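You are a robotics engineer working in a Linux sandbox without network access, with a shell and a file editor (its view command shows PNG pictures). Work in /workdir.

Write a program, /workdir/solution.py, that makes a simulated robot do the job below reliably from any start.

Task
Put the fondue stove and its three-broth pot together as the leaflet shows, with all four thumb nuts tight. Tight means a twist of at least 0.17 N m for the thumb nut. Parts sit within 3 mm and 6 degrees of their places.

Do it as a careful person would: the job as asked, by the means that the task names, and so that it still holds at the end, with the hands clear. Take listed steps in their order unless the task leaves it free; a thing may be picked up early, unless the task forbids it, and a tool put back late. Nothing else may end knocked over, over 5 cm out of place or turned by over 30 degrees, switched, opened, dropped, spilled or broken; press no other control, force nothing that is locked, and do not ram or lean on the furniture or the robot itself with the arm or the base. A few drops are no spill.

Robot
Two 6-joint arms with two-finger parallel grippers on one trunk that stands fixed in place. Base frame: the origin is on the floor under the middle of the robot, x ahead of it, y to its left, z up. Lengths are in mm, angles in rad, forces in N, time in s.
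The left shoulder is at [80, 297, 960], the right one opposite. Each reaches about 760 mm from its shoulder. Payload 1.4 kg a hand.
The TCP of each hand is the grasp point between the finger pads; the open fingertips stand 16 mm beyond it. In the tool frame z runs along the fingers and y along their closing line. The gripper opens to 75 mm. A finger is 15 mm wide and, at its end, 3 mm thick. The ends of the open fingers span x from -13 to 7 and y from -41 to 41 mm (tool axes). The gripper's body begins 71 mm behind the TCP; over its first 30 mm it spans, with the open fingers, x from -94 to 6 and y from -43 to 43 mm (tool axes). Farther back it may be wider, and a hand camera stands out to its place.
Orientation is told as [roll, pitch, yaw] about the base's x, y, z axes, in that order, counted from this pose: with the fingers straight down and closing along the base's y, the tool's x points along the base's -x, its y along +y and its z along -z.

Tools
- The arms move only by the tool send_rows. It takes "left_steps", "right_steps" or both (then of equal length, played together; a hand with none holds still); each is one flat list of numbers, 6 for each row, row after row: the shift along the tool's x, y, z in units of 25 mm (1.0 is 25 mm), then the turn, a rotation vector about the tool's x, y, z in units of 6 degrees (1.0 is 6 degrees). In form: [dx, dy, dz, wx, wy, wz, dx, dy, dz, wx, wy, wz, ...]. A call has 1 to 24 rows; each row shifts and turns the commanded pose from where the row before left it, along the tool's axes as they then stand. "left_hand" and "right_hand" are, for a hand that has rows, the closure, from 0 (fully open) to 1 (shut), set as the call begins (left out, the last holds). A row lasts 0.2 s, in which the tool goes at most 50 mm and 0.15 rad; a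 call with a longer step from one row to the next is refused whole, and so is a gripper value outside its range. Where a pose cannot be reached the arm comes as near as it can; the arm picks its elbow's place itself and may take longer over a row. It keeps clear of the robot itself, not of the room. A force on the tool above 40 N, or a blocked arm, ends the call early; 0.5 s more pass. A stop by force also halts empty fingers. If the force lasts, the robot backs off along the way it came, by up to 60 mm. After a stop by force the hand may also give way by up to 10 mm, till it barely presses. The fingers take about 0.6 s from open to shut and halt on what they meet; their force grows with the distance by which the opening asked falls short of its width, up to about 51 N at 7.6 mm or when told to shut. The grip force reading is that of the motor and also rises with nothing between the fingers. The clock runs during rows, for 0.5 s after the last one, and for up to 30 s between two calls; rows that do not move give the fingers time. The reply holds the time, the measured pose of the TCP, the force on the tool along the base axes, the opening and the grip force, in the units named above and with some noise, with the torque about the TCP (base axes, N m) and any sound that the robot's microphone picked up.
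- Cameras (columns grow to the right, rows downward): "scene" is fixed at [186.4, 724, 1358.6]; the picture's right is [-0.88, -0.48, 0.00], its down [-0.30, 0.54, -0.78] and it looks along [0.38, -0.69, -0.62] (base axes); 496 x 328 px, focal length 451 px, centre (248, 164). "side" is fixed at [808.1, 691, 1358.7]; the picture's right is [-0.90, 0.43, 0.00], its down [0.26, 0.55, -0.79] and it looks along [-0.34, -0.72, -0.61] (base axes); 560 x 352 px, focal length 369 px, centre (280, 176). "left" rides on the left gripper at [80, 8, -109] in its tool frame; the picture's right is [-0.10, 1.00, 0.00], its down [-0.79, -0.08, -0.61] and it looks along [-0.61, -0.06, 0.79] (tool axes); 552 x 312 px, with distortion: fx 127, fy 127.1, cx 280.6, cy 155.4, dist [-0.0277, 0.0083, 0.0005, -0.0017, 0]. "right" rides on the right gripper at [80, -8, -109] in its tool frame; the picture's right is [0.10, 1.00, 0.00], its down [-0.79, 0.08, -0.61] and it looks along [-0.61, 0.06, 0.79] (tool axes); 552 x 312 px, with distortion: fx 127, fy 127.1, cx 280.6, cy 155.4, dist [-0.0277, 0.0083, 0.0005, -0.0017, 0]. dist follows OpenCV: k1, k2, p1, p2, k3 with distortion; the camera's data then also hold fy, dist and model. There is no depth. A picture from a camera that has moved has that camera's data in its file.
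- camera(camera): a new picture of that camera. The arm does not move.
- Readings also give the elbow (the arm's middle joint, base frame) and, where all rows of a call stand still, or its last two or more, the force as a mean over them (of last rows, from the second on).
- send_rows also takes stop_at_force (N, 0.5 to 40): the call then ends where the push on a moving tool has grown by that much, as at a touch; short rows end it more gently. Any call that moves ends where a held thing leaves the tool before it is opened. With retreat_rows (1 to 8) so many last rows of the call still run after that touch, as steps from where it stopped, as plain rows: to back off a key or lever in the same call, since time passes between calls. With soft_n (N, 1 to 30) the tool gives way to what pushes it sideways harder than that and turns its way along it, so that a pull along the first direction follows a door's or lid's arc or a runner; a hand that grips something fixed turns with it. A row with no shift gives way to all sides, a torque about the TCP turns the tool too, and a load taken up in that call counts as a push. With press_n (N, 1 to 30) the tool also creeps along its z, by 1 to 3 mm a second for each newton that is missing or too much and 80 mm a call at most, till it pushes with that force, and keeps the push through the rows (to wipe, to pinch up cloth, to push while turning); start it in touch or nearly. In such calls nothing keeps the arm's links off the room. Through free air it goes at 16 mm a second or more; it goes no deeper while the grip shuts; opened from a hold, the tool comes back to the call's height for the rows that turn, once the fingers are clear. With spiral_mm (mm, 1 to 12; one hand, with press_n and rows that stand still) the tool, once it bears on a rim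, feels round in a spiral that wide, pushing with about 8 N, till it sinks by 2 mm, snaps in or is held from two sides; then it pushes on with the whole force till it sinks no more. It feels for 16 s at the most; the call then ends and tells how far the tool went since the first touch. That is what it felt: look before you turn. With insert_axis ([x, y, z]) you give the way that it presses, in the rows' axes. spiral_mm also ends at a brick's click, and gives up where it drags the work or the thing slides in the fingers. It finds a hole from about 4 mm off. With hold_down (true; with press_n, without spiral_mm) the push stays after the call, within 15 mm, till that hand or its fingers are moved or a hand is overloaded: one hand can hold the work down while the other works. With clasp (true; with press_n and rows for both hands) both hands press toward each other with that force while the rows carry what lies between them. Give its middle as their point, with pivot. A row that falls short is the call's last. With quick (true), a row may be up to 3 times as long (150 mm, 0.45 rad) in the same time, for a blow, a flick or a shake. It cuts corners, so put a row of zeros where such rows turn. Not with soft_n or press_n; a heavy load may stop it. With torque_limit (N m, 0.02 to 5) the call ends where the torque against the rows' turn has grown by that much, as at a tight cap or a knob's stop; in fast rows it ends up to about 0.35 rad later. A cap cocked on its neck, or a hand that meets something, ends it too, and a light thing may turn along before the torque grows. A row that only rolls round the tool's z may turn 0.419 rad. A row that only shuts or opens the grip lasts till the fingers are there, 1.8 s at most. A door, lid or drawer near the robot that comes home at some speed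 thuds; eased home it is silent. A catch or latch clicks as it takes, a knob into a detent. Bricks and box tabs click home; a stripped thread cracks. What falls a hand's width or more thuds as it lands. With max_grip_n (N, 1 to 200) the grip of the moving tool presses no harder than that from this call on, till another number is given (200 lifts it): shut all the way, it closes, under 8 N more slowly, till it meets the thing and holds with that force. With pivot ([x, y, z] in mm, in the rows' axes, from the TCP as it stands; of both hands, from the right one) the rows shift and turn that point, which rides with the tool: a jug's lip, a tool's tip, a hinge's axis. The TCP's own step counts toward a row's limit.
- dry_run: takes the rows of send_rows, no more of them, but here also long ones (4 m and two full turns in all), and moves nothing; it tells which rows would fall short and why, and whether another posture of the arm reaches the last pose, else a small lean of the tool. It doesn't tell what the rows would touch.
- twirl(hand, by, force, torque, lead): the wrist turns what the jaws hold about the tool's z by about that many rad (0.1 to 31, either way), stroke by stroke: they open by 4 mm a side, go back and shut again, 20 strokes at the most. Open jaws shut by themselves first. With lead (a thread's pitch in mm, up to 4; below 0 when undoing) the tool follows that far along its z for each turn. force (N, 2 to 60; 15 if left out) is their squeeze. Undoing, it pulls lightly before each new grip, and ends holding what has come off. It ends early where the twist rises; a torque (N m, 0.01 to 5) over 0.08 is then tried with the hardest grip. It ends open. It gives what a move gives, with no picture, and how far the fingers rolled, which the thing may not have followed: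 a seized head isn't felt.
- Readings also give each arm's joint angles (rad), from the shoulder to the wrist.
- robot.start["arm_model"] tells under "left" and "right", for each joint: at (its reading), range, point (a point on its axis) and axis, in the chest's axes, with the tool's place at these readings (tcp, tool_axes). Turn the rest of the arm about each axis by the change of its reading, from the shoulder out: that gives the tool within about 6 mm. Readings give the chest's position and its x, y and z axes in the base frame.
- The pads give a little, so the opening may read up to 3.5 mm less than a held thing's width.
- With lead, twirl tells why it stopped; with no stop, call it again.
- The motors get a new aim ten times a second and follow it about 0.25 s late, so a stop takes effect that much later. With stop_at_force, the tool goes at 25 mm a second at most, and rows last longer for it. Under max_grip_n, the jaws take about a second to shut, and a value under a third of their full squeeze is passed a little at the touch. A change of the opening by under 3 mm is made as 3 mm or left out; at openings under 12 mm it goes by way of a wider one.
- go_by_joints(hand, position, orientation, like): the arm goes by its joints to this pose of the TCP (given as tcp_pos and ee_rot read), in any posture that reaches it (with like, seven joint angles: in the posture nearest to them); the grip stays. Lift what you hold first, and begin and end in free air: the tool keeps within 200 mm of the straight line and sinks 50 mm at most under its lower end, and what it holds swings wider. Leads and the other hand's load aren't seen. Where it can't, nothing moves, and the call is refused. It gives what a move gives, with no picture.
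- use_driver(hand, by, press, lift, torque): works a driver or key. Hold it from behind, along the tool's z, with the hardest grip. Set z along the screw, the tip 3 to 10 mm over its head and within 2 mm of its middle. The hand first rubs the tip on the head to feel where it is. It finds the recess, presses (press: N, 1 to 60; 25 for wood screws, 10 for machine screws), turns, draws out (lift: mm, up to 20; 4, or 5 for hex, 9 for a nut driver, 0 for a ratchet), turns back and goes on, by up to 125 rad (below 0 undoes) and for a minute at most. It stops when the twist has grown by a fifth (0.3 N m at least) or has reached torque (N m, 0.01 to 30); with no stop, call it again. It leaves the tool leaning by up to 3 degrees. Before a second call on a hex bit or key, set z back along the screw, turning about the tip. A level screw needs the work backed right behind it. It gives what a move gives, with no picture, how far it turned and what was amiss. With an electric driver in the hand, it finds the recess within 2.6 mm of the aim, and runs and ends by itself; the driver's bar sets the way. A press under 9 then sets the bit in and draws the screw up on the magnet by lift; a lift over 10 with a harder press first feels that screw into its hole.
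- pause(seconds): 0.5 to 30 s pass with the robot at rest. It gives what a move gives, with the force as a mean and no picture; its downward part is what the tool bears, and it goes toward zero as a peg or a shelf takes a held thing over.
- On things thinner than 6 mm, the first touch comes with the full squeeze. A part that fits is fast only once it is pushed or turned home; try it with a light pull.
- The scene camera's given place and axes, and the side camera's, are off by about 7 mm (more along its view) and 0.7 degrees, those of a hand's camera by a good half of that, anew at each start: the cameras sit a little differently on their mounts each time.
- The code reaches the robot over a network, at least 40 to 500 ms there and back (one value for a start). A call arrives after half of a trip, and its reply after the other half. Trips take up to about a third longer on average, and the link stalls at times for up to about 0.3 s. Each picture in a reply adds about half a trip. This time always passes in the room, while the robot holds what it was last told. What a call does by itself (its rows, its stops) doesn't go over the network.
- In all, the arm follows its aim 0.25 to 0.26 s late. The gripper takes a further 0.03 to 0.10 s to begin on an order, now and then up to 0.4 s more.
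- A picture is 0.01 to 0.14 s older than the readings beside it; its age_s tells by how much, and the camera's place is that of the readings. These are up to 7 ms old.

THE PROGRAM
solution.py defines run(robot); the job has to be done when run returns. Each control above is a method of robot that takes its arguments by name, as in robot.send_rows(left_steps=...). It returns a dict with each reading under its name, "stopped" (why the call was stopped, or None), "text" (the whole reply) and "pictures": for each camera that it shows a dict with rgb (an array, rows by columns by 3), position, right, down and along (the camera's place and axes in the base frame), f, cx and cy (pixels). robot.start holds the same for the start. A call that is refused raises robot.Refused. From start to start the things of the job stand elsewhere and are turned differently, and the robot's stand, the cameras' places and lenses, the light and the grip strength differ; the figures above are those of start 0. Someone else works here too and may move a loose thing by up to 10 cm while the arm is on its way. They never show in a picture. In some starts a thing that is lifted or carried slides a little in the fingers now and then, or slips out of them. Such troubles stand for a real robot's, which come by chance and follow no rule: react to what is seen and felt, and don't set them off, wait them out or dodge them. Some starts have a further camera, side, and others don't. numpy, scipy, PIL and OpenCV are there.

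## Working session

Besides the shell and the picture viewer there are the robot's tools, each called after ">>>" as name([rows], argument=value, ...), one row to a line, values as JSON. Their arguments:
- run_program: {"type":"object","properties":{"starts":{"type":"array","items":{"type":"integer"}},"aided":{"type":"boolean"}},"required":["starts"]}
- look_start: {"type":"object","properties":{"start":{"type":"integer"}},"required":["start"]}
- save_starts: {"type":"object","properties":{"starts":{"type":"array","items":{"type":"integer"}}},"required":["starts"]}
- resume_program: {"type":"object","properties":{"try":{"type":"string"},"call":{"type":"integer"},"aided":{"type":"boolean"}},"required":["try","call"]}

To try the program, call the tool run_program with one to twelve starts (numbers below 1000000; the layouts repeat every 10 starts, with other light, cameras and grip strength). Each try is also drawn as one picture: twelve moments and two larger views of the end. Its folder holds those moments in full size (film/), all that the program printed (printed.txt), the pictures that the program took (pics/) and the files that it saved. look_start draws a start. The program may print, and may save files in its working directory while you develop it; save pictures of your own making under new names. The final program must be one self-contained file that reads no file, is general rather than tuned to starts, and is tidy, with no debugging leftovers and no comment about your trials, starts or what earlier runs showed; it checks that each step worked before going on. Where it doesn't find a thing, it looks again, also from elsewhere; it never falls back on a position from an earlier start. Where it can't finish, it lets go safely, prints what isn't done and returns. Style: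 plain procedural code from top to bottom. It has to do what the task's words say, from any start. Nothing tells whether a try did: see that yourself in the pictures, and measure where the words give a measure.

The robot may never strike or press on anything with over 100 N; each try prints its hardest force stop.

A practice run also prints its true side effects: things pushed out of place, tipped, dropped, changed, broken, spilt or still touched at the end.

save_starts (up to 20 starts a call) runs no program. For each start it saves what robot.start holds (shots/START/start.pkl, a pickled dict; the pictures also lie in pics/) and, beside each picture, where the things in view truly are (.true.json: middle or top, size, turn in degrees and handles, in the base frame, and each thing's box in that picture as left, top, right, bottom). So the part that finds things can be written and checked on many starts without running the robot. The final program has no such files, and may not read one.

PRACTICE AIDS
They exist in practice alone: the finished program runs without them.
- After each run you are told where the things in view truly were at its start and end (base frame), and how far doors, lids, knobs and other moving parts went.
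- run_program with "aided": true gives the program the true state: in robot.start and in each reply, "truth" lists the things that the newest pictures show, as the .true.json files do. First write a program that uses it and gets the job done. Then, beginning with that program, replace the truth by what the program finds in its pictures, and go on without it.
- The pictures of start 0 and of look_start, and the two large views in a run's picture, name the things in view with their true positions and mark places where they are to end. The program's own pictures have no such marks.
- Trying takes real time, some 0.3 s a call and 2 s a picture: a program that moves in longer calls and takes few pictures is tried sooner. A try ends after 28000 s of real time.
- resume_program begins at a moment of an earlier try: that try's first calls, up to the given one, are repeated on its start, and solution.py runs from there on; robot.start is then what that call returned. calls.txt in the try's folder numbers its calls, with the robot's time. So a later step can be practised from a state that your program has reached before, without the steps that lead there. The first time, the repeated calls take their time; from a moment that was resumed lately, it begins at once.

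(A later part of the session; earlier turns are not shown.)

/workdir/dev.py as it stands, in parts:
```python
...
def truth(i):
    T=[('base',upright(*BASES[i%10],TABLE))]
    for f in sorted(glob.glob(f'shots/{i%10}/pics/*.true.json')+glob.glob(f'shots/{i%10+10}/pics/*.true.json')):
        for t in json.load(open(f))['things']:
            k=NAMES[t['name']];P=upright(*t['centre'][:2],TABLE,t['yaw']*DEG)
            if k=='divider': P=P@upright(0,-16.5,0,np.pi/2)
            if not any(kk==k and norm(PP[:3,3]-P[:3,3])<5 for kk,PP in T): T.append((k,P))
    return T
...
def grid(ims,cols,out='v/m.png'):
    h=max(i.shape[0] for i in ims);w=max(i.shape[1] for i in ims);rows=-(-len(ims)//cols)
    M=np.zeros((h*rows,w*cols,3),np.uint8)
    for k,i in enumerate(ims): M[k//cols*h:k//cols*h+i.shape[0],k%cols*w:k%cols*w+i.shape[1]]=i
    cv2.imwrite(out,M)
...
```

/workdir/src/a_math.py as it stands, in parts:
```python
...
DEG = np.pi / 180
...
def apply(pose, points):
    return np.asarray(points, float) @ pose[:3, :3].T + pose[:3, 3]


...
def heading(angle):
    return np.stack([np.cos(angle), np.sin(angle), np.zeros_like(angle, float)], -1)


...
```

```bash
cd /workdir && cat src/c_see.py src/d_arm.py
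```

```text
# ---------------------------------------------------------------- pictures


def make_view(picture):
    """A picture with its camera's data, and its colours as brightness and two hues."""
    rgb = np.asarray(picture["rgb"], np.float32)
    pose = frame(picture["position"], squared([picture["right"], picture["down"], picture["along"]]))
    soft = cv2.GaussianBlur(rgb, (0, 0), 2)
    plain = (soft.max(2) < 1.35 * soft.min(2)) & (soft.mean(2) > np.median(soft.mean(2))) & (soft.max(2) < 245)
    cast = np.median(soft[plain] / soft[plain].mean(1, keepdims=True), 0) if plain.sum() > 500 else np.ones(3)
    rgb = (rgb / cast).astype(np.float32)
    return {"pose": pose, "told": pose.copy(), "rgb": rgb, "tones": cv2.GaussianBlur(tones(rgb), (0, 0), 0.6),
            "focal": np.array([picture["f"], picture.get("fy", picture["f"])]),
            "centre": np.array([picture["cx"], picture["cy"]]) - 0.5,
            "dist": np.array(picture.get("dist", np.zeros(5)), float),
            "size": np.array(rgb.shape[1::-1]), "blinds": []}


def tones(rgb):
    red, green, blue = np.moveaxis(np.asarray(rgb, np.float32), -1, 0)
    return np.stack([(red + green + blue) / 3, 1.2 * (red - green), 0.6 * (red + green) - 1.2 * blue], -1)


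TONES = tones(COLOURS)


def distort(view, flat):
    k1, k2, p1, p2, k3 = view["dist"]
    x, y = flat[..., 0], flat[..., 1]
    r2 = np.minimum(x * x + y * y, 8.0)
    gain = 1 + r2 * (k1 + r2 * (k2 + r2 * k3))
    return np.stack([x * gain + 2 * p1 * x * y + p2 * (r2 + 2 * x * x),
                     y * gain + p1 * (r2 + 2 * y * y) + 2 * p2 * x * y], -1)


def project(view, points, pose=None):
    """The pixels of points; what lies behind the camera lands far outside the picture."""
    local = apply(inv(view["pose"] if pose is None else pose), points)
    pixels = distort(view, local[..., :2] / np.maximum(local[..., 2:], 1.0)) * view["focal"] + view["centre"]
    return np.where(local[..., 2:] > 5, pixels, -1e4)


def rays(view, pixels):
    seen = (np.asarray(pixels, float) - view["centre"]) / view["focal"]
    flat = seen.copy()
    for _ in range(12):
        flat += 0.6 * (seen - distort(view, flat))
    return unit(np.concatenate([flat, np.ones_like(flat[..., :1])], -1)) @ view["pose"][:3, :3].T


def within(view, pixels, margin=2.0):
    return np.all((pixels >= margin) & (pixels <= view["size"] - 1 - margin), -1)


def sample(image, pixels):
    shape = pixels.shape[:-1]
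    spots = [pixels[..., 1].ravel(), pixels[..., 0].ravel()]
    if image.ndim == 2:
        return ndimage.map_coordinates(image, spots, order=1, mode="nearest").reshape(shape)
    return np.stack([sample(image[..., k], pixels) for k in range(image.shape[2])], -1)


# ---------------------------------------------------------------- what a camera should see


def hit_lathe(solid, origin, directions):
    o = origin - solid["at"]
    r0, z0 = solid["profile"][:-1].T
    r1, z1 = solid["profile"][1:].T
    dx, dy, dz = directions.T[:, :, None]
    level = np.abs(z1 - z0) < 1e-6
    slope = (r1 - r0) / np.where(level, 1.0, z1 - z0)
    radius = r0 + slope * (o[2] - z0)
    a = dx * dx + dy * dy - (slope * dz) ** 2
    b = o[0] * dx + o[1] * dy - radius * slope * dz
    root = np.sqrt(b * b - a * (o[0] ** 2 + o[1] ** 2 - radius ** 2))
    best = np.full(a.shape, np.inf)
    for t in ((-b - root) / a, (-b + root) / a):
        z = o[2] + t * dz
        best = np.where(~level & (t > 1) & (t < best) & ((z - z0) * (z - z1) <= 0), t, best)
    t = (z0 - o[2]) / dz
    r = np.hypot(o[0] + t * dx, o[1] + t * dy)
    best = np.where(level & (t > 1) & ((r - r0) * (r - r1) <= 0), t, best)
    return best.min(1), solid["looks"][best.argmin(1)]


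def hit_block(solid, origin, directions):
    normals, offsets = solid["planes"][:, :3], solid["planes"][:, 3]
    closing = directions @ normals.T
    t = -(normals @ origin + offsets) / closing
    enter = np.where(closing < 0, t, -np.inf).max(1)
    leave = np.where(closing >= 0, t, np.inf).min(1)
    return np.where((enter < leave) & (enter > 1), enter, np.inf), np.full(len(t), solid["looks"][0])


def trace(things, origin, directions):
    """For each ray: how far it goes, the look of what it meets, and which thing that is (-1 for none)."""
    with np.errstate(all="ignore"):
        depth = np.where(directions[:, 2] < -1e-3, (TABLE - 0.3 - origin[2]) / directions[:, 2], np.inf)
        look = np.where(depth < 900, LOOK["table"], LOOK["unknown"])
        owner = np.full(len(directions), -1)
        for k, thing in enumerate(things):
            o, d = apply(inv(thing["pose"]), origin), directions @ thing["pose"][:3, :3]
            for solid in thing["shape"]:
                towards = solid["middle"] - o
                near = np.flatnonzero(towards @ towards - np.maximum(d @ towards, 0) ** 2 < solid["reach"] ** 2)
                if len(near):
                    t, looks = (hit_lathe if "profile" in solid else hit_block)(solid, o, d[near])
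                    first = t < depth[near]
                    near = near[first]
                    depth[near], look[near], owner[near] = t[first], looks[first], k
    return depth, look, owner


def outline(shape, eye, spacing):
    """Points, with their tangents, on all lines of a shape that may show as edges to an eye in its frame."""
    points, tangents = [], []

    def add_line(a, b):
        count = int(np.clip(round(norm(b - a) / spacing), 1, 40))
        points.append(a + np.outer((np.arange(count) + 0.5) / count, b - a))
        tangents.append(np.tile(unit(b - a), (count, 1)))

    for solid in shape:
        if "profile" not in solid:
            for a, b in solid["edges"]:
                add_line(a, b)
            continue
        o = eye - solid["at"]
        for radius, z in solid["circles"]:
            count = int(np.clip(2 * np.pi * radius / spacing, 10, 100))
            angles = np.arange(count) * 2 * np.pi / count
            points.append(solid["at"] + radius * heading(angles) + UP * z)
            tangents.append(heading(angles + np.pi / 2))
        for (r0, z0), (r1, z1) in zip(solid["profile"][:-1], solid["profile"][1:]):
            if z1 - z0 > 1.5:
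                cosine = (r0 + (r1 - r0) / (z1 - z0) * (o[2] - z0)) / max(np.hypot(o[0], o[1]), 1e-6)
                for side in (-1, 1) if abs(cosine) < 1 else ():
                    out = heading(np.arctan2(o[1], o[0]) + side * np.arccos(cosine))
                    add_line(solid["at"] + r0 * out + UP * z0, solid["at"] + r1 * out + UP * z1)
    return np.concatenate(points), np.concatenate(tangents)


def expected_edges(view, things, wanted, pixel_step=2.5):
    """The edges of the wanted things that the view should show, with the change of colour across each."""
    eye, axis = view["pose"][:3, 3], view["pose"][:3, 2]
    local, world, ahead, index = [], [], [], []
    for k in wanted:
        pose = things[k]["pose"]
        spacing = pixel_step * max((pose[:3, 3] - eye) @ axis, 70) / view["focal"][0]
        points, tangents = outline(things[k]["shape"], apply(inv(pose), eye), spacing)
        local.append(points)
        world.append(apply(pose, points))
        ahead.append(tangents @ pose[:3, :3].T)
        index.append(np.full(len(points), k))
    local, world, ahead, index = map(np.concatenate, (local, world, ahead, index))
    pixels = project(view, world)
    keep = within(view, pixels, 4)
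    local, world, ahead, index, pixels = (a[keep] for a in (local, world, ahead, index, pixels))
    along = unit(project(view, world + 0.01 * ahead) - pixels)
    across = unit(np.cross(world - eye, ahead))
    normals = np.stack([-along[:, 1], along[:, 0]], 1)
    scale = np.sum((project(view, world + 0.01 * across) - pixels) * normals, 1) / 0.01
    scale = np.where(np.abs(scale) < 1e-3, 1e-3, scale)
    offsets = np.array([-1.8, -0.01, 0.01, 1.8]) / scale[:, None]
    directions = unit((world - eye)[:, None] + offsets[..., None] * across[:, None])
    depth, look, owner = (a.reshape(-1, 4) for a in
                          trace(list(things) + view["blinds"], eye, directions.reshape(-1, 3)))
    behind = depth[:, 1:3] - norm(world - eye)[:, None]
    visible = (behind.min(1) > -3) & np.any((behind < 3) & (owner[:, 1:3] == index[:, None]), 1)
    visible &= (look[:, 1] != look[:, 2]) & np.all(look != LOOK["blind"], 1)
    change = TONES[look[:, 2]] - TONES[look[:, 1]]
    vague = VAGUE[look[:, 1]] | VAGUE[look[:, 2]]
    visible &= vague | (norm(change) > 15)
    clear = (look[:, 0] == look[:, 1]) & (look[:, 2] == look[:, 3])
    edges = {"local": local, "world": world, "thing": index, "pixel": pixels, "normal": normals,
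             "change": unit(change), "vague": vague, "looks": look[:, 1:3], "slope": across * scale[:, None],
             "outward": (owner[:, 1] == index) * 1.0 - (owner[:, 2] == index),
             "worth": np.where(clear, 1.0, 0.4) * np.where(vague, 0.5, 1.0)}
    return {key: value[visible] for key, value in edges.items()}


def edge_strength(view, edges, pixels, step=0.75):
    """How well the picture shows each expected edge at the given pixels (edges by trials by 2)."""
    normals = edges["normal"][:, None]
    low, high = sample(view["tones"], pixels - step * normals), sample(view["tones"], pixels + step * normals)
    change = (high - low) / (25 + (high[..., :1] + low[..., :1]).mean(1, keepdims=True) / 2)
    signed = np.sum(change * edges["change"][:, None], -1)
    return np.where(edges["vague"][:, None], 0.7 * norm(change), signed)


def match_edges(view, edges, reach):
    """Looks across each expected edge for the real one; gives how many pixels off it is and how much that counts."""
    shifts = np.arange(-reach - 0.5, reach + 0.75, 0.5)
    normals = edges["normal"][:, None]
    along = normals[..., ::-1] * [1, -1]
    line = edges["pixel"][:, None] + shifts[:, None] * normals
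    strength = sum(edge_strength(view, edges, line + k * along) for k in (-0.8, 0.8)) / 2
    left, middle, right = strength[:, :-2], strength[:, 1:-1], strength[:, 2:]
    peaks = np.where((middle >= left) & (middle > right), np.clip(middle, 0, None), 0)
    best = np.argmax(np.sqrt(peaks) * np.exp(-0.5 * (shifts[1:-1] / reach) ** 2 * 2), 1)
    rows = np.arange(len(best))
    a, b, c = left[rows, best], middle[rows, best], right[rows, best]
    shift = shifts[1:-1][best] + 0.25 * (a - c) / np.minimum(a - 2 * b + c, -1e-6)
    return np.clip(shift, -reach, reach), np.clip((peaks[rows, best] - 0.025) / 0.15, 0, 1) * edges["worth"]


# ---------------------------------------------------------------- arms

JOINTS = [0, 1, 3, 4, 5, 6]
LEVER = np.array([1, 1, 1, 200, 200, 200.0])
SIDES = {"left": 1, "right": -1}
WORLD = {}
ARMS = {}


def make_arm(start, name):
    model = start["arm_model"][name]
    chest = frame(start["chest position"], squared(start["chest axes"]))
    points = apply(chest, model["point"])[JOINTS]
    axes = unit(np.array(model["axis"])[JOINTS] @ chest[:3, :3].T)
    twists = np.zeros((6, 4, 4))
    for twist, point, axis in zip(twists, points, axes):
        twist[:3, :3], twist[:3, 3] = skew(axis), np.cross(point, axis)
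    at = np.array(model["at"])[JOINTS]
    return {"name": name, "points": points, "axes": axes, "joints": twists, "at": at,
            "range": np.array(model["range"])[JOINTS].T, "tool": chest @ frame(model["tcp"], squared(model["tool_axes"])),
            "angles": at.copy(), "errors": np.zeros(6), "play": np.eye(4),
            "aim": at.copy(), "way": np.zeros(6), "lag": np.outer([0, 1], [0.1, 0.3, 0.3, 0.8, 0.5, 0.6]) * DEG,
            "lag_cov": np.tile(np.diag([0.3, 0.4]) ** 2, (6, 1, 1)) * DEG ** 2}


def forward(arm, angles):
    """The TCP's pose and the joints' points and axes, for one set of joint angles or many."""
    pose, points, axes = np.eye(4) * np.ones(np.shape(angles)[:-1] + (1, 1)), [], []
    for k, twist in enumerate(arm["joints"]):
        points.append(pose[..., :3, :3] @ arm["points"][k] + pose[..., :3, 3])
        axes.append(pose[..., :3, :3] @ arm["axes"][k])
        turn = (angles[..., k] - arm["at"][k])[..., None, None]
        pose = pose @ (np.eye(4) + np.sin(turn) * twist + (1 - np.cos(turn)) * twist @ twist)
    return pose @ arm["tool"], np.stack(points, -2), np.stack(axes, -2)


def inverse(arm, poses, guess=None, rounds=25):
    """The joint angles for TCP poses, and by how many mm they miss."""
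    angles = np.ones(poses.shape[:-2] + (1,)) * (arm["at"] if guess is None else guess)
    if guess is None:
        turn = bearing(poses[..., :3, 3] - 240 * poses[..., :3, 2] - arm["points"][0])
        angles[..., 0] += wrap(turn - bearing(arm["points"][3] - arm["points"][0])) * arm["axes"][0, 2]
    for _ in range(rounds):
        pose, points, axes = forward(arm, angles)
        turn = np.cross(pose[..., :3, :3], poses[..., :3, :3], axis=-2).sum(-1) / 2
        miss = np.concatenate([poses[..., :3, 3] - pose[..., :3, 3], turn], -1) * LEVER
        if norm(miss).max() < 0.005:
            break
        slopes = np.concatenate([np.cross(axes, pose[..., None, :3, 3] - points), axes], -1) * LEVER
        step = np.linalg.solve(slopes @ np.swapaxes(slopes, -1, -2) + 30 * np.eye(6), slopes @ miss[..., None])[..., 0]
        angles = np.clip(angles + step / np.maximum(1, np.abs(step).max(-1, keepdims=True) / 0.3), *arm["range"])
    return angles, norm(miss)


def tool(arm, angles=None):
    """Where the TCP truly is, as far as the pictures have told."""
    return forward(arm, (arm["angles"] if angles is None else angles) + arm["errors"])[0] @ arm["play"]


def solve(arm, poses, guess=None):
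    """The joint readings at which the TCP truly has these poses, and by how many mm they miss."""
    angles, miss = inverse(arm, poses @ inv(arm["play"]), guess)
    return angles - arm["errors"], miss


def take_readings(reply):
    WORLD["reply"] = reply
    for name, arm in ARMS.items():
        axes = Rotation.from_euler("xyz", reply[name + "_ee_rot"]).as_matrix() @ FINGERS_DOWN
        arm["angles"] = inverse(arm, frame(reply[name + "_tcp_pos"], axes), np.array(reply[name + "_joint angles"])[JOINTS])[0]
        arm["width"] = reply[name + "_gripper_width"]


def rows_along(arm, track):
    """The rows that lead an arm along joint angles; each joint is told to run ahead by what its friction costs."""
    rows, pose = [], arm["told"]
    for angles in track:
        arm["way"] = np.clip(arm["way"] + (angles - arm["aim"]) / (0.04 * DEG), -1, 1)
        arm["aim"] = angles
        ahead = forward(arm, angles + arm["lag"][0] + arm["lag"][1] * arm["way"])[0]
        step = inv(pose) @ ahead
        row = np.r_[step[:3, 3], rotvec(step)]
        row /= max(1, norm(row[:3]) / 49, norm(row[3:]) / 0.148)
        pose = pose @ frame(row[:3], rot(row[3:]))
        rows += [float(x) for x in np.r_[row[:3] / 25, row[3:] / (6 * DEG)]]
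    arm["told"] = pose
    return rows


def learn_lag(arm, travel):
    """Refines, after a move in free air, each joint's sag under load and its friction's dead band."""
    lag = inverse(arm, arm["told"], arm["angles"])[0] - arm["angles"]
    for k, cov in enumerate(arm["lag_cov"]):
        cov[0, 0] += (0.03 * DEG) ** 2 + (0.004 * norm(travel)) ** 2
        cov[1, 1] += (0.01 * DEG) ** 2 + (0.002 * norm(travel)) ** 2
        if abs(travel[k]) > 0.15 * DEG and abs(lag[k]) < 5 * DEG:
            sense = np.array([1, arm["way"][k]])
            gain = cov @ sense / (sense @ cov @ sense + (0.15 * DEG) ** 2)
            arm["lag"][:, k] += gain * (lag[k] - sense @ arm["lag"][:, k])
            cov -= np.outer(gain, sense @ cov)
    arm["lag"][1] = np.maximum(arm["lag"][1], 0.03 * DEG)


def start_afresh(arm):
    """After a stop the robot's commanded pose is the measured one."""
    arm["aim"], arm["way"], arm["told"] = arm["angles"], np.zeros(6), forward(arm, arm["angles"])[0]


def play(tracks, rest=1, opening=None, **options):
    """Leads arms along tracks of joint angles, with so many rows of rest after. Gives why it stopped, if it did."""
    count = max(len(track) for track in tracks.values()) + rest
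    for first in range(0, count, 24):
        orders = dict(options)
        for name, track in tracks.items():
            numbers = np.minimum(np.arange(first, min(first + 24, count)), len(track) - 1)
            orders[name + "_steps"] = rows_along(ARMS[name], np.asarray(track)[numbers])
            if opening is not None:
                orders[name + "_hand"] = float(np.clip(1 - opening / 75, 0, 1))
        reply = WORLD["robot"].send_rows(**orders)
        take_readings(reply)
        if reply["stopped"]:
            for name in tracks:
                start_afresh(ARMS[name])
            return reply["stopped"]
    return None


def between(poses, pace):
    """Poses along straight lines through the given ones, at most pace mm apart; a turn counts at a lever."""
    steps = []
    for start, end in zip(poses[:-1], poses[1:]):
        step = gap(end, start)
        count = int(max(norm(step[:3]), 280 * norm(step[3:])) / pace) + 1
        steps.append(nudged(start, np.outer(np.arange(1, count + 1) / count, step)))
    return np.concatenate(steps)


def track_through(arm, poses, pace):
    return solve(arm, between([tool(arm, arm["aim"])] + list(poses), pace), arm["aim"])[0]


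def glide(goals, pace=30, **options):
    """Moves hands through free air, each through its list of poses."""
    before = {name: ARMS[name]["angles"] for name in goals}
    stopped = play({name: track_through(ARMS[name], poses, pace) for name, poses in goals.items()}, **options)
    for name in goals if not stopped else ():
        learn_lag(ARMS[name], ARMS[name]["angles"] - before[name])
    return stopped


def connect(robot):
    WORLD.clear()
    WORLD["robot"] = robot
    for name in SIDES:
        ARMS[name] = make_arm(robot.start, name)
    take_readings(robot.start)
    for arm in ARMS.values():
        start_afresh(arm)
```

```bash
cd /workdir && cat src/e_track.py src/f_find.py
```

```text
# ---------------------------------------------------------------- where things are
# One Kalman filter holds the arms' errors, the cameras' mounts and the parts. Each camera and part
# has an offset from its carrier: the room (None), an arm or the stove's base.

PLAY = np.array([1.5, 1.5, 1.5, 0.3 * DEG, 0.3 * DEG, 0.3 * DEG])
CAMERAS = {}
PARTS = []


def doubts(across, height, lean, yaw):
    return np.array([across, across, height, lean * DEG, lean * DEG, yaw * DEG])


def enlist(item, doubt):
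    size = len(WORLD["cov"])
    item["slot"] = np.arange(size, size + len(doubt))
    WORLD["cov"] = np.pad(WORLD["cov"], (0, len(doubt)))
    WORLD["items"].append(item)
    loosen(item, doubt)
    return item


def loosen(item, doubt):
    WORLD["cov"][item["slot"], item["slot"]] += np.square(doubt)


def reset(item, pose, doubt):
    """Forgets what was known of an item; it now stands in the room at about this pose."""
    item.update(carrier=None, offset=pose)
    WORLD["cov"][item["slot"]] = WORLD["cov"][:, item["slot"]] = 0
    loosen(item, doubt)


def pose_of(item):
    if item is None:
        return np.eye(4)
    return tool(item) if "joints" in item else pose_of(item["carrier"]) @ item["offset"]


def motion_of(item):
    """How the item moves with each of the filter's unknowns."""
    if item is None:
        return np.zeros((6, len(WORLD["cov"])))
    motion = motion_of(item.get("carrier"))
    if "joints" in item:
        _, points, axes = forward(item, item["angles"] + item["errors"])
        motion[:, item["slot"][:6]] = np.hstack([np.cross(points, axes), axes]).T
    if "slot" in item:
        motion[:, item["slot"][-6:]] += adjoint(pose_of(item))
    return motion


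def correct(step):
    for item in WORLD["items"]:
        own = step[item["slot"]]
        key = "play" if "joints" in item else "offset"
        item[key] = item[key] @ frame(own[-6:-3], rot(own[-3:]))
        if "joints" in item:
            item["errors"] = item["errors"] + own[:6]


def age_play(arm, least=0.01):
    """What the pictures told of an arm's play holds only near where they were taken."""
    pose = forward(arm, arm["angles"])[0]
    kept = (1 - least) * np.exp(-(norm(gap(pose, arm["seen_at"]) * LEVER) / 300) ** 2)
    arm["seen_at"] = pose
    arm["play"] = frame(kept * arm["play"][:3, 3], rot(kept * rotvec(arm["play"])))
    WORLD["cov"][arm["slot"][6:]] *= kept
    WORLD["cov"][:, arm["slot"][6:]] *= kept
    loosen(arm, np.r_[np.zeros(6), PLAY * np.sqrt(1 - kept ** 2)])


def hand_over(item, carrier):
    """From now on the item moves with this carrier."""
    pose = pose_of(item)
    change = np.eye(len(WORLD["cov"]))
    change[item["slot"]] += inv(adjoint(pose)) @ (motion_of(item["carrier"]) - motion_of(carrier))
    WORLD["cov"] = change @ WORLD["cov"] @ change.T
    item.update(carrier=carrier, offset=inv(pose_of(carrier)) @ pose)


def believe(item, pose, doubt, seen_from=None):
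    """Takes in that the item is at a pose, or appears there to a camera, within a doubt in its own axes."""
    now = pose_of(item)
    step = inv(now) @ pose
    slopes = inv(adjoint(now)) @ (motion_of(item) - motion_of(seen_from))
    gain = WORLD["cov"] @ slopes.T @ inv(slopes @ WORLD["cov"] @ slopes.T + np.diag(np.square(doubt)))
    WORLD["cov"] -= gain @ slopes @ WORLD["cov"]
    correct(gain @ np.r_[step[:3, 3], rotvec(step)])


def start_tracking(start):
    WORLD.update(cov=np.zeros((0, 0)), items=[])
    CAMERAS.clear()
    PARTS.clear()
    for arm in ARMS.values():
        arm["seen_at"] = tool(arm)
        enlist(arm, np.r_[np.full(6, 1.6 * DEG), PLAY])
    for name, picture in start["pictures"].items():
        arm = ARMS.get(name)
        offset = inv(pose_of(arm)) @ make_view(picture)["pose"]
        CAMERAS[name] = enlist({"name": name, "carrier": arm, "offset": offset, "mount": offset},
                               doubts(2.7, 5.5, 0.25, 0.25) if arm else doubts(5, 10, 0.5, 0.5))


def fingers_of(arm):
    return [{"kind": "finger", "carrier": arm, "shape": FINGERS[side], "offset": frame((0, side * arm["width"] / 2, 0))}
            for side in (-1, 1)]


def blinds_of(arm, own):
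    """Rough shapes of an arm that hide what lies behind them."""
    blinds = [{"shape": HAND, "pose": tool(arm)}]
    if own:
        return blinds
    blinds += [{"shape": FINGER_BLINDS[side], "pose": pose_of(finger)} for side, finger in zip((-1, 1), fingers_of(arm))]
    joints = forward(arm, arm["angles"] + arm["errors"])[1]
    for start, end in zip(joints[:-1], joints[1:]):
        axis = unit(end - start)
        side = unit(np.cross(axis, [0.3, 0.9, 0.1]))
        link = lathe([(0, -45), (52, -45), (52, norm(end - start) + 45), (0, norm(end - start) + 45)], ["blind"] * 3)
        blinds.append({"shape": [link], "pose": frame(start, np.column_stack([side, np.cross(axis, side), axis]))})
    return blinds


def take_view(name):
    camera = CAMERAS[name]
    view = make_view(WORLD["robot"].camera(camera=name)["pictures"][name])
    arm = camera["carrier"]
    if arm:
        arm["angles"] = inverse(arm, view["pose"] @ inv(camera["mount"]), arm["angles"])[0]
        age_play(arm)
    view.update(camera=camera, pose=pose_of(camera),
                blinds=[blind for other in ARMS.values() for blind in blinds_of(other, other is arm)])
    return view


def scene_for(view):
    """The parts whose places are known and the camera's own fingers, with their poses brought up to date."""
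    arm = view["camera"]["carrier"]
    things = [part for part in PARTS if part["found"]] + (fingers_of(arm) if arm else [])
    for thing in things:
        thing["pose"] = pose_of(thing)
    return things


def evidence(edges, misses, weights):
    """The normal equations that a thing's edges give for its motion; a common shift or swelling counts little."""
    slopes = np.column_stack([edges["slope"], np.cross(edges["world"], edges["slope"]),
                              edges["normal"], edges["outward"], misses])
    sums = slopes.T @ (slopes * weights[:, None])
    bias = np.diag([0.12, 0.12, 0.25]) ** 2
    sums -= sums[:, 6:9] @ inv(sums[6:9, 6:9] + inv(bias)) @ sums[6:9]
    return sums[:6, :6], sums[:6, 9]


def digest(view, reaches=(5, 4, 3, 2, 2)):
    """Fits all that is known to the edges in a picture. Notes for each part how much of it showed as expected."""
    size = len(WORLD["cov"])
    total = np.zeros(size)
    for reach in reaches:
        things = scene_for(view)
        view["pose"] = pose_of(view["camera"])
        edges = expected_edges(view, things, range(len(things)))
        misses, weights = match_edges(view, edges, reach)
        robust = weights / (1 + (misses / (0.25 * reach)) ** 2) / 0.8 ** 2
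        matrix, vector, camera = np.zeros((size, size)), np.zeros(size), motion_of(view["camera"])
        for k, thing in enumerate(things):
            own = edges["thing"] == k
            worth = edges["worth"][own]
            thing["shown"] = worth.sum()
            thing["support"] = (worth * (weights[own] > 0.3 * worth) * (abs(misses[own]) < 1)).sum() / max(worth.sum(), 1e-9)
            if own.sum() > 5 and (reach > 2 or thing["support"] > 0.35):
                square, line = evidence({key: value[own] for key, value in edges.items()}, misses[own], robust[own])
                motion = motion_of(thing) - camera
                matrix += motion.T @ square @ motion
                vector += motion.T @ line
        cov = np.linalg.solve(np.eye(size) + WORLD["cov"] @ matrix, WORLD["cov"])
        step = cov @ (vector + matrix @ total) - total
        correct(step)
        total += step
    WORLD["cov"] = (cov + cov.T) / 2
    view["pose"] = pose_of(view["camera"])

# ---------------------------------------------------------------- finding parts


def shades(colours, table):
    """Log brightness against the table's, and two hues that do not depend on the light."""
    return np.concatenate([np.log((colours[..., :1] + 8) / (table + 8)), colours[..., 1:] / (colours[..., :1] + 12)], -1)


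def prepare(view, things):
    """Works out how like each look each pixel is, and how far the view is free of the known things."""
    if "likeness" not in view:
        seen = shades(view["tones"], np.percentile(view["tones"][..., 0], 75))
        off = np.sum(((seen[:, :, None] - shades(TONES, 160)) / SPREADS) ** 2, -1)
        view["likeness"] = np.where(VAGUE, 0.8, 1 / (1 + off ** 2 / 4)).astype(np.float32)
    pixels = np.stack(np.meshgrid(*(np.arange(0, size + 3, 4) for size in view["size"])), -1)
    depth, _, owner = trace(things + view["blinds"], view["pose"][:3, 3], rays(view, pixels.reshape(-1, 2)))
    view["free"] = np.where(owner < 0, 1e4, depth).reshape(pixels.shape[:2])


def rate(view, shape, pose, shifts):
    """How well a view shows the shape at the pose under each of the shifts, and how much the view counts there."""
    eye = view["pose"][:3, 3]
    scores, counts = np.zeros(len(shifts)), np.zeros(len(shifts))
    places = apply(pose, shape[0]["middle"]) + shifts
    tiles = np.where(within(view, project(view, places), 4), np.round(unit(places - eye) * 4) @ [1, 10, 100], np.nan)
    for tile in np.unique(tiles[np.isfinite(tiles)]):
        own = np.flatnonzero(tiles == tile)
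        middle = shifts[own[np.argmin(norm(shifts[own] - shifts[own].mean(0)))]]
        edges = expected_edges({**view, "blinds": []}, [{"shape": shape, "pose": shifted(pose, middle)}], [0])
        total = edges["worth"].sum()
        if total < 2:
            continue
        picks = np.searchsorted(np.cumsum(edges["worth"]), (np.arange(28) + 0.5) / 28 * total)
        edges = {key: value[picks] for key, value in edges.items()}
        points = edges["world"] + (shifts[own] - middle)[:, None]
        pixels = project(view, points)
        sides = [np.clip(np.round(pixels + k * edges["normal"]).astype(int), 0, view["size"] - 1) for k in (-1.6, 1.6)]
        low, high = (view["tones"][side[..., 1], side[..., 0]] for side in sides)
        change = (high - low) / (25 + (high[..., :1] + low[..., :1]) / 2)
        strength = np.where(edges["vague"], 0.7 * norm(change), np.sum(change * edges["change"], -1))
        like = [view["likeness"][side[..., 1], side[..., 0], look] for side, look in zip(sides, edges["looks"].T)]
        like = np.where(edges["outward"] > 0, like[0], np.where(edges["outward"] < 0, like[1], np.minimum(*like))) \
            * (0.5 + 0.5 * np.minimum(*like))
        cells = (sides[0] + 2) // 4
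        open_ = within(view, pixels) & (view["free"][cells[..., 1], cells[..., 0]] > norm(points - eye) - 5)
        shown = np.clip((strength - 0.03) / 0.17, 0, 1) * (0.25 + 0.75 * like)
        scores[own] = (shown * open_).sum(1) / np.maximum(open_.sum(1), 1)
        counts[own] = open_.mean(1) ** 2 * min(1.0, total / 15) * (300 / max(norm(places[own[0]] - eye), 200))
    return scores, counts


def vote(views, shape, pose, shifts):
    scores, counts = np.array([rate(view, shape, pose, shifts) for view in views]).swapaxes(0, 1)
    return (scores * counts).sum(0) / (counts.sum(0) + 0.12 * len(views) ** 0.7)


def lattice(low, high, step):
    """Level shifts on a grid."""
    x, y = np.meshgrid(np.arange(low[0], high[0] + 0.01, step), np.arange(low[1], high[1] + 0.01, step))
    return np.stack([x.ravel(), y.ravel(), np.zeros(x.size)], 1)


def seek(part, views, low, high, rest=None):
    """The best score, and its pose, for a part that lies in a patch of the table in the attitude rest."""
    kind = KINDS[part["kind"]]
    rest = upright(0, 0, TABLE) if rest is None else rest
    shifts = lattice(low, high, 4)
    for other in PARTS:
        if other["found"] and other is not part and abs(pose_of(other)[2, 3] - rest[2, 3]) < 12:
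            shifts = shifts[norm(shifts[:, :2] - pose_of(other)[:2, 3]) > kind["foot"] + KINDS[other["kind"]]["foot"] - 6]
    if not len(shifts):
        return 0.0, rest
    scores = vote(views, part["shape"][:1], rest, shifts)
    best = 0.0, rest
    for _ in range(6):
        if scores.max() < 0.55 * best[0]:
            break
        peak = shifts[scores.argmax()]
        scores[norm(shifts - peak) < 20] = 0
        near = peak + lattice((-4, -4), (4, 4), 4 / 3)
        for yaw in np.arange(-kind["period"] / 2, kind["period"] / 2, 5) * DEG if kind["period"] else [0]:
            pose = rest @ upright(0, 0, 0, yaw)
            fine = vote(views, part["shape"], pose, near)
            if fine.max() > best[0]:
                best = fine.max(), shifted(pose, near[fine.argmax()])
    return best


def named(kind):
    return [part for part in PARTS if part["kind"] == kind]


def look(name, reaches=(5, 4, 3, 2, 2)):
    view = take_view(name)
    digest(view, reaches)
    return view


def spot_landmarks(view):
    """Finds the parts that are plain to see in one picture, and thereby where its camera truly looks."""
    prepare(view, [])
    sightings = [(part, *seek(part, [view], *ROOM)) for kind in LANDMARKS for part in named(kind)]
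    for part, score, pose in sightings:
        if score > KINDS[part["kind"]]["sure"]:
            if not part["found"]:
                reset(part, pose, doubts(60, 0.02, 0.01, 10))
                part["found"] = True
            if norm(gap(pose, pose_of(part))[:2]) < 80:
                believe(part, pose_of(part) @ frame((inv(pose_of(part)) @ pose)[:3, 3]), doubts(4, 4, 90, 90), view["camera"])
    digest(view, (6, 5, 4, 3, 2, 2))


def find_missing(views, region=None):
    """Seeks the parts that are not yet found in all the views together."""
    base = named("base")[0]
    for view in views:
        view["pose"] = pose_of(base) @ view["from_base"]
    stale = True
    for part in PARTS:
        if not part["found"]:
            for view in views if stale else ():
                prepare(view, scene_for(view))
            score, pose = seek(part, views, *(region or ROOM))
            part["score"] = score
            stale = part["found"] = score > KINDS[part["kind"]]["likely"]
            if part["found"]:
                reset(part, pose, doubts(2, 0.02, 0.01, 3))
```

```bash
cd /workdir && cat dev.py devlog.py e4.py t10.py t5.py
```

```text
import pickle,glob,json,sys,time,os
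SRC=sorted(glob.glob('/workdir/src/*.py'))
for f in SRC: exec(compile(open(f).read(),f,'exec'))
np.set_printoptions(precision=2,suppress=True,linewidth=170)
NAMES={'steel drip dish':'dish','black burner cup':'cup','blue fuel tin':'tin','brass flame cover':'cover','snuffer lid':'snuffer','wooden leg':'leg','black support ring':'ring','red enamel pot':'pot','three-way divider':'divider','splash guard':'guard','thumb nut':'nut'}
BASES=[(560,-55),(595,0),(640,0),(648,-105),(605,-105),(603,-155),(501,-50.5),(610,-55),(603,-55),(500,-105)]
def truth(i):
    T=[('base',upright(*BASES[i%10],TABLE))]
    for f in sorted(glob.glob(f'shots/{i%10}/pics/*.true.json')+glob.glob(f'shots/{i%10+10}/pics/*.true.json')):
        for t in json.load(open(f))['things']:
            k=NAMES[t['name']];P=upright(*t['centre'][:2],TABLE,t['yaw']*DEG)
            if k=='divider': P=P@upright(0,-16.5,0,np.pi/2)
            if not any(kk==k and norm(PP[:3,3]-P[:3,3])<5 for kk,PP in T): T.append((k,P))
    return T
def draw(view,things=None,s=2,flip=True):
    im=cv2.resize(np.clip(view['rgb'],0,255).astype(np.uint8)[...,::-1],None,fx=s,fy=s,interpolation=cv2.INTER_CUBIC)
    if things:
        e=expected_edges(view,things,range(len(things)))
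        for p in e['pixel']: cv2.circle(im,tuple(int(round(x*16)) for x in (p+.5)*s-.5),10 if s<4 else 16,(0,255,0),-1,cv2.LINE_AA,4)
    return im[::-1,::-1].copy() if flip and view['focal'][0]<200 else im
def grid(ims,cols,out='v/m.png'):
    h=max(i.shape[0] for i in ims);w=max(i.shape[1] for i in ims);rows=-(-len(ims)//cols)
    M=np.zeros((h*rows,w*cols,3),np.uint8)
    for k,i in enumerate(ims): M[k//cols*h:k//cols*h+i.shape[0],k%cols*w:k%cols*w+i.shape[1]]=i
    cv2.imwrite(out,M)
def loadlog(run):
    L=pickle.load(open(f'runs/{run}/log.pkl','rb'))
    F={c:sorted(glob.glob(f'runs/{run}/pics/*_{c}.png'),key=lambda f:int(os.path.basename(f).split('_')[0])) for c in('left','right','scene','side')}
    for n,(name,k,r) in enumerate(L):
        for c,p in r.get('pictures',{}).items():
            p['file']=F[c].pop(0)
            if 'rgb' not in p: p['rgb']=cv2.imread(p['file'])[...,::-1]
    return L
class Replay:
    Refused=RuntimeError
    def __init__(s,L): s.L=L;s.start=L[0][2];s.n=0
    def __getattr__(s,name):
        def f(**k):
            s.n+=1
            if s.n>=len(s.L) or s.L[s.n][0]!=name: raise SystemExit(f'replay ends at {s.n}')
            return s.L[s.n][2]
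        return f
def views_of(L):
    """take the views of a log in turn"""
    R=Replay(L);connect(R);start_tracking(R.start);yield None
    for n in range(1,len(L)):
        if L[n][0]=='camera':
            R.n=n-1;v=take_view(L[n][1]['camera']);v['n']=n;yield v
        elif 'left_tcp_pos' in L[n][2]: take_readings(L[n][2])

# ---- development wrapper (not in the final program)
import pickle as _pickle, time as _time, traceback as _tb
np.set_printoptions(precision=2, suppress=True, linewidth=170)
_LOG = []
def _strip(r):
    r = dict(r); r['pictures'] = {c: {k: v for k, v in p.items() if k != 'rgb'} for c, p in r.get('pictures', {}).items()}
    return r
class _Spy:
    def __init__(s, robot): s.r = robot; s.start = robot.start; s.Refused = robot.Refused; _LOG.append(('start', {}, _strip(robot.start)))
    def __getattr__(s, n):
        def f(**k):
            r = getattr(s.r, n)(**k); _LOG.append((n, k, _strip(r))); return r
        return f
_run = run
def run(robot):
    t0 = _time.time(); c0 = _time.process_time()
    try: _run(_Spy(robot))
    except BaseException: print(_tb.format_exc()[-1500:])
    finally:
        _pickle.dump(_LOG, open('log.pkl', 'wb'))
        print('DEV calls', len(_LOG), 'pics', sum(n == 'camera' for n, k, r in _LOG), 'real', round(_time.time() - t0), 'cpu', round(_time.process_time() - c0))

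def run(robot):
    connect(robot)
    P = lambda x, y, z, c, t: frame((x, y, z), aimed(c * DEG, t * DEG))
    L, R = ARMS['left'], ARMS['right']
    def go(**g):
        s = glide({k: [v] for k, v in g.items()})
        if s: print('STOP', s)
    go(left=P(300, 300, 990, -10, 0), right=P(300, -240, 990, 10, 0))
    for c in ('left', 'right', 'scene'): WORLD["robot"].camera(camera=c)
    for l, r in [(P(410, 340, 910, 0, 0), P(410, -300, 910, -15, 0)), (P(570, 280, 910, 10, 30), P(570, -260, 910, -15, 30)),
                 (P(420, 140, 910, -10, 0), P(330, -280, 930, -40, 10)), (P(330, 330, 930, 20, 10), P(420, -90, 910, 15, 0)),
                 (P(560, 100, 920, -20, 35), P(330, -250, 990, 10, 0))]:
        go(left=l, right=r)
        for c in ('left', 'right'): WORLD["robot"].camera(camera=c)
    go(left=P(300, 330, 990, 0, 0))
    goal = P(570, -120, 930, 20, 40)
    for k, d in enumerate([(0, 0, 0), (0, 0, 0), (0, 0, 0), (0, 0, -10), (0, 0, -5), (0, 0, -5), (2, 0, 0), (0, 2, 0), (-2, 0, 0), (0, -2, 0), (0, 0, 10), (0, 0, -10), (1, 1, 0), (0, 0, -3), (0, 0, -3)]):
        goal = shifted(goal, d)
        R['aim'] = R['angles']
        glide({'right': [goal]}, pace=30 if k == 0 else 5)
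        e = gap(tool(R), goal)
        print(d, e[:3], e[3:] / DEG)
    print(R['lag'] / DEG); print(L['lag'] / DEG)
exec(open('dev.py').read())
for i in map(int,sys.argv[1:]):
    L=loadlog(f'006_start{i}');g=views_of(L);next(g);T=truth(i);t0=time.time()
    for k,d in KINDS.items():
        for _ in range(d['count']): PARTS.append(enlist(dict(kind=k,shape=SHAPES[k],carrier=None,offset=np.eye(4),found=False),np.zeros(6)))
    V=[next(g) for _ in range(3)];o=f'{i} '
    _seek=seek
    def seek(*a):
        r=_seek(*a);global o
        if len(a[1])==1:
            d=min(norm(P[:2,3]-r[1][:2,3]) for k,P in T if k==a[0]['kind']);o+=f"{r[0]:.2f}{'' if d<45 else '!'} "
        return r
    for v in (V[2],V[0],V[1]): spot_landmarks(v);o+='| '
    base=PARTS[0]
    for v in V: v['from_base']=inv(pose_of(base))@v['pose']
    V=V[:2]
    for k,v in enumerate(g):
        digest(v,(7,6,5,4,3,2,2));v['from_base']=inv(pose_of(base))@v['pose']
        if k in(0,1,2,3,4,7): V.append(v)
    t1=time.time();find_missing(V);seek=_seek
    off=pose_of(base)[:2,3]-np.round(pose_of(base)[:2,3]/50)*50-[1.5,-.5];o+=f'\n   {t1-t0:.0f}s {time.time()-t1:.0f}s off {off.round(0)} '
    for p in PARTS[1:]:
        P=pose_of(p);k,Q=min([t for t in T if t[0]==p['kind']],key=lambda t:norm(t[1][:2,3]-P[:2,3]));d=norm(P[:2,3]-Q[:2,3]-off)
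        o+=f"{p['kind'][:3]} {p.get('score',0):.2f}:{d:.0f}"+(f",{wrap(yaw_of(P)-yaw_of(Q),KINDS[k]['period']*DEG)/DEG:.0f}d " if KINDS[k]['period'] else ' ')
    print(o,flush=True)
exec(open('dev.py').read())
def coarse(v,span=5,step=1.0):
    things=[p for p in scene_for(v) if p['kind']!='finger']
    e=expected_edges(v,things,range(len(things)),5)
    m=e['worth']==1;e={k:x[m] for k,x in e.items()}
    best=(-1,None);a=np.arange(-span,span+.1,step)*DEG
    for x in a:
        ws=np.array([(x,y,z) for y in a for z in a])
        px=np.stack([project(v,e['world'],nudged(v['pose'],np.r_[0,0,0,w])) for w in ws],1)
        sc=np.clip(edge_strength(v,e,px,2.0),0,.4).sum(0);k=sc.argmax()
        if sc[k]>best[0]: best=(sc[k],ws[k])
    believe(v['camera'],nudged(v['pose'],np.r_[0,0,0,best[1]]),doubts(8,8,1.5,1.5))
ALL={}
for i in range(10):
    L=loadlog(f'006_start{i}');g=views_of(L);next(g)
    for k,P in truth(i): PARTS.append(enlist(dict(kind=k,shape=SHAPES[k],carrier=None,offset=P,found=True),doubts(4,.01,.001,2) if k=='base' else doubts(.4,.01,.001,.4)))
    V=[];t0=time.time()
    for v in g:
        if v['n']<5: coarse(v,5 if v['n']<4 else 1.5,1 if v['n']<4 else .3)
        digest(v,(7,6,5,4,3,2,2));V.append(v);v['things']=[{k:t.get(k,0) for k in('kind','shape','pose','shown','support')} for t in scene_for(v)]
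        v['camera']={'name':v['camera']['name'],'carrier':None}
    ALL[i]=V
    b=pose_of(PARTS[0])
    print(i,round(time.time()-t0,1),b[:2,3],round(yaw_of(b)/DEG,2),[round(np.average([t['support'] for t in v['things']],weights=[t['shown'] for t in v['things']]),2).item() for v in V])
    for h in SIDES: d=inv(CAMERAS[h]['mount'])@CAMERAS[h]['offset'];print('   ',ARMS[h]['errors']/DEG,CAMERAS[h]['offset'][:3,3]-CAMERAS[h]['mount'][:3,3],rotvec(d)/DEG)
pickle.dump(ALL,open('v/all6.pkl','wb'))
grid([draw(ALL[i][k],ALL[i][k]['things'],1.7) for i,k in((0,3),(3,4),(4,5),(7,6))],2)
```

View /workdir/start0/pics/000_scene.png

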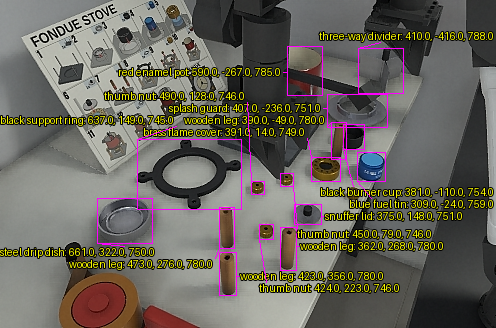

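```bash
cd /workdir && ls runs | tr '\n' ' '; ls v | tr '\n' ' '; cat mont.py; cat > t11.py <<'E'
exec(open('dev.py').read())
ims=[]
for i in range(10):
    im=np.full((520,400,3),255,np.uint8)
    f=lambda p:(int((420-p[1])*0.4),int((900-p[0])*0.6))
    im=np.full((330,520,3),255,np.uint8)
    f=lambda p:(int((520-p[1])*0.45),int((880-p[0])*0.45))
    for k,P in truth(i):
        r=KINDS[k]['foot'] if k!='divider' else 66
        if k=='base':
            cv2.rectangle(im,f(P[:2,3]+87),f(P[:2,3]-87),(0,0,0),1)
        else:
            cv2.circle(im,f(P[:2,3]),int(r*.45),(200,0,0),1)
            if k=='pot':
                cv2.line(im,f(apply(P,(100,0,0))),f(apply(P,(-100,0,0))),(0,0,200),1)
            if k=='divider':
                for a in (0,120,240): cv2.line(im,f(P[:2,3]),f(apply(P,66*heading(np.array(a*DEG)))),(0,0,200),1)
            cv2.putText(im,k[:3],f(P[:2,3]),0,.35,(0,100,0))
    for s in (300,-300):
        for r in (470,600,700): cv2.circle(im,f((60,s)),int(r*.45),(200,200,200),1)
    cv2.putText(im,str(i),(5,20),0,.6,(0,0,0));cv2.rectangle(im,(0,0),(519,329),(0,0,0))
    ims.append(im)
grid(ims,3)
E
python t11.py
```

```text
002_start8 003_start8 004_start6 005_start9 006_start0 006_start1 006_start2 006_start3 006_start4 006_start5 006_start6 006_start7 006_start8 006_start9 a.png a.txt all6.pkl b.png b.txt ba1.pkl fing.pkl m.png import sys
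from PIL import Image, ImageDraw
# mont.py out cols scale rot files...   (file may carry :l,t,r,b)
out,cols,s,rot=sys.argv[1],int(sys.argv[2]),float(sys.argv[3]),int(sys.argv[4])
ims=[]
for f in sys.argv[5:]:
    f,_,c=f.partition(':')
    im=Image.open(f).convert('RGB')
    if c: im=im.crop([int(x) for x in c.split(',')])
    im=im.resize((int(im.width*s),int(im.height*s)),Image.BICUBIC).rotate(rot)
    ImageDraw.Draw(im).text((2,2),f.split('/')[-1],fill=(255,255,0))
    ims.append(im)
W=max(i.width for i in ims);H=max(i.height for i in ims)
M=Image.new('RGB',(W*cols,H*((len(ims)+cols-1)//cols)))
for k,i in enumerate(ims): M.paste(i,((k%cols)*W,(k//cols)*H))
M.save(out)
```

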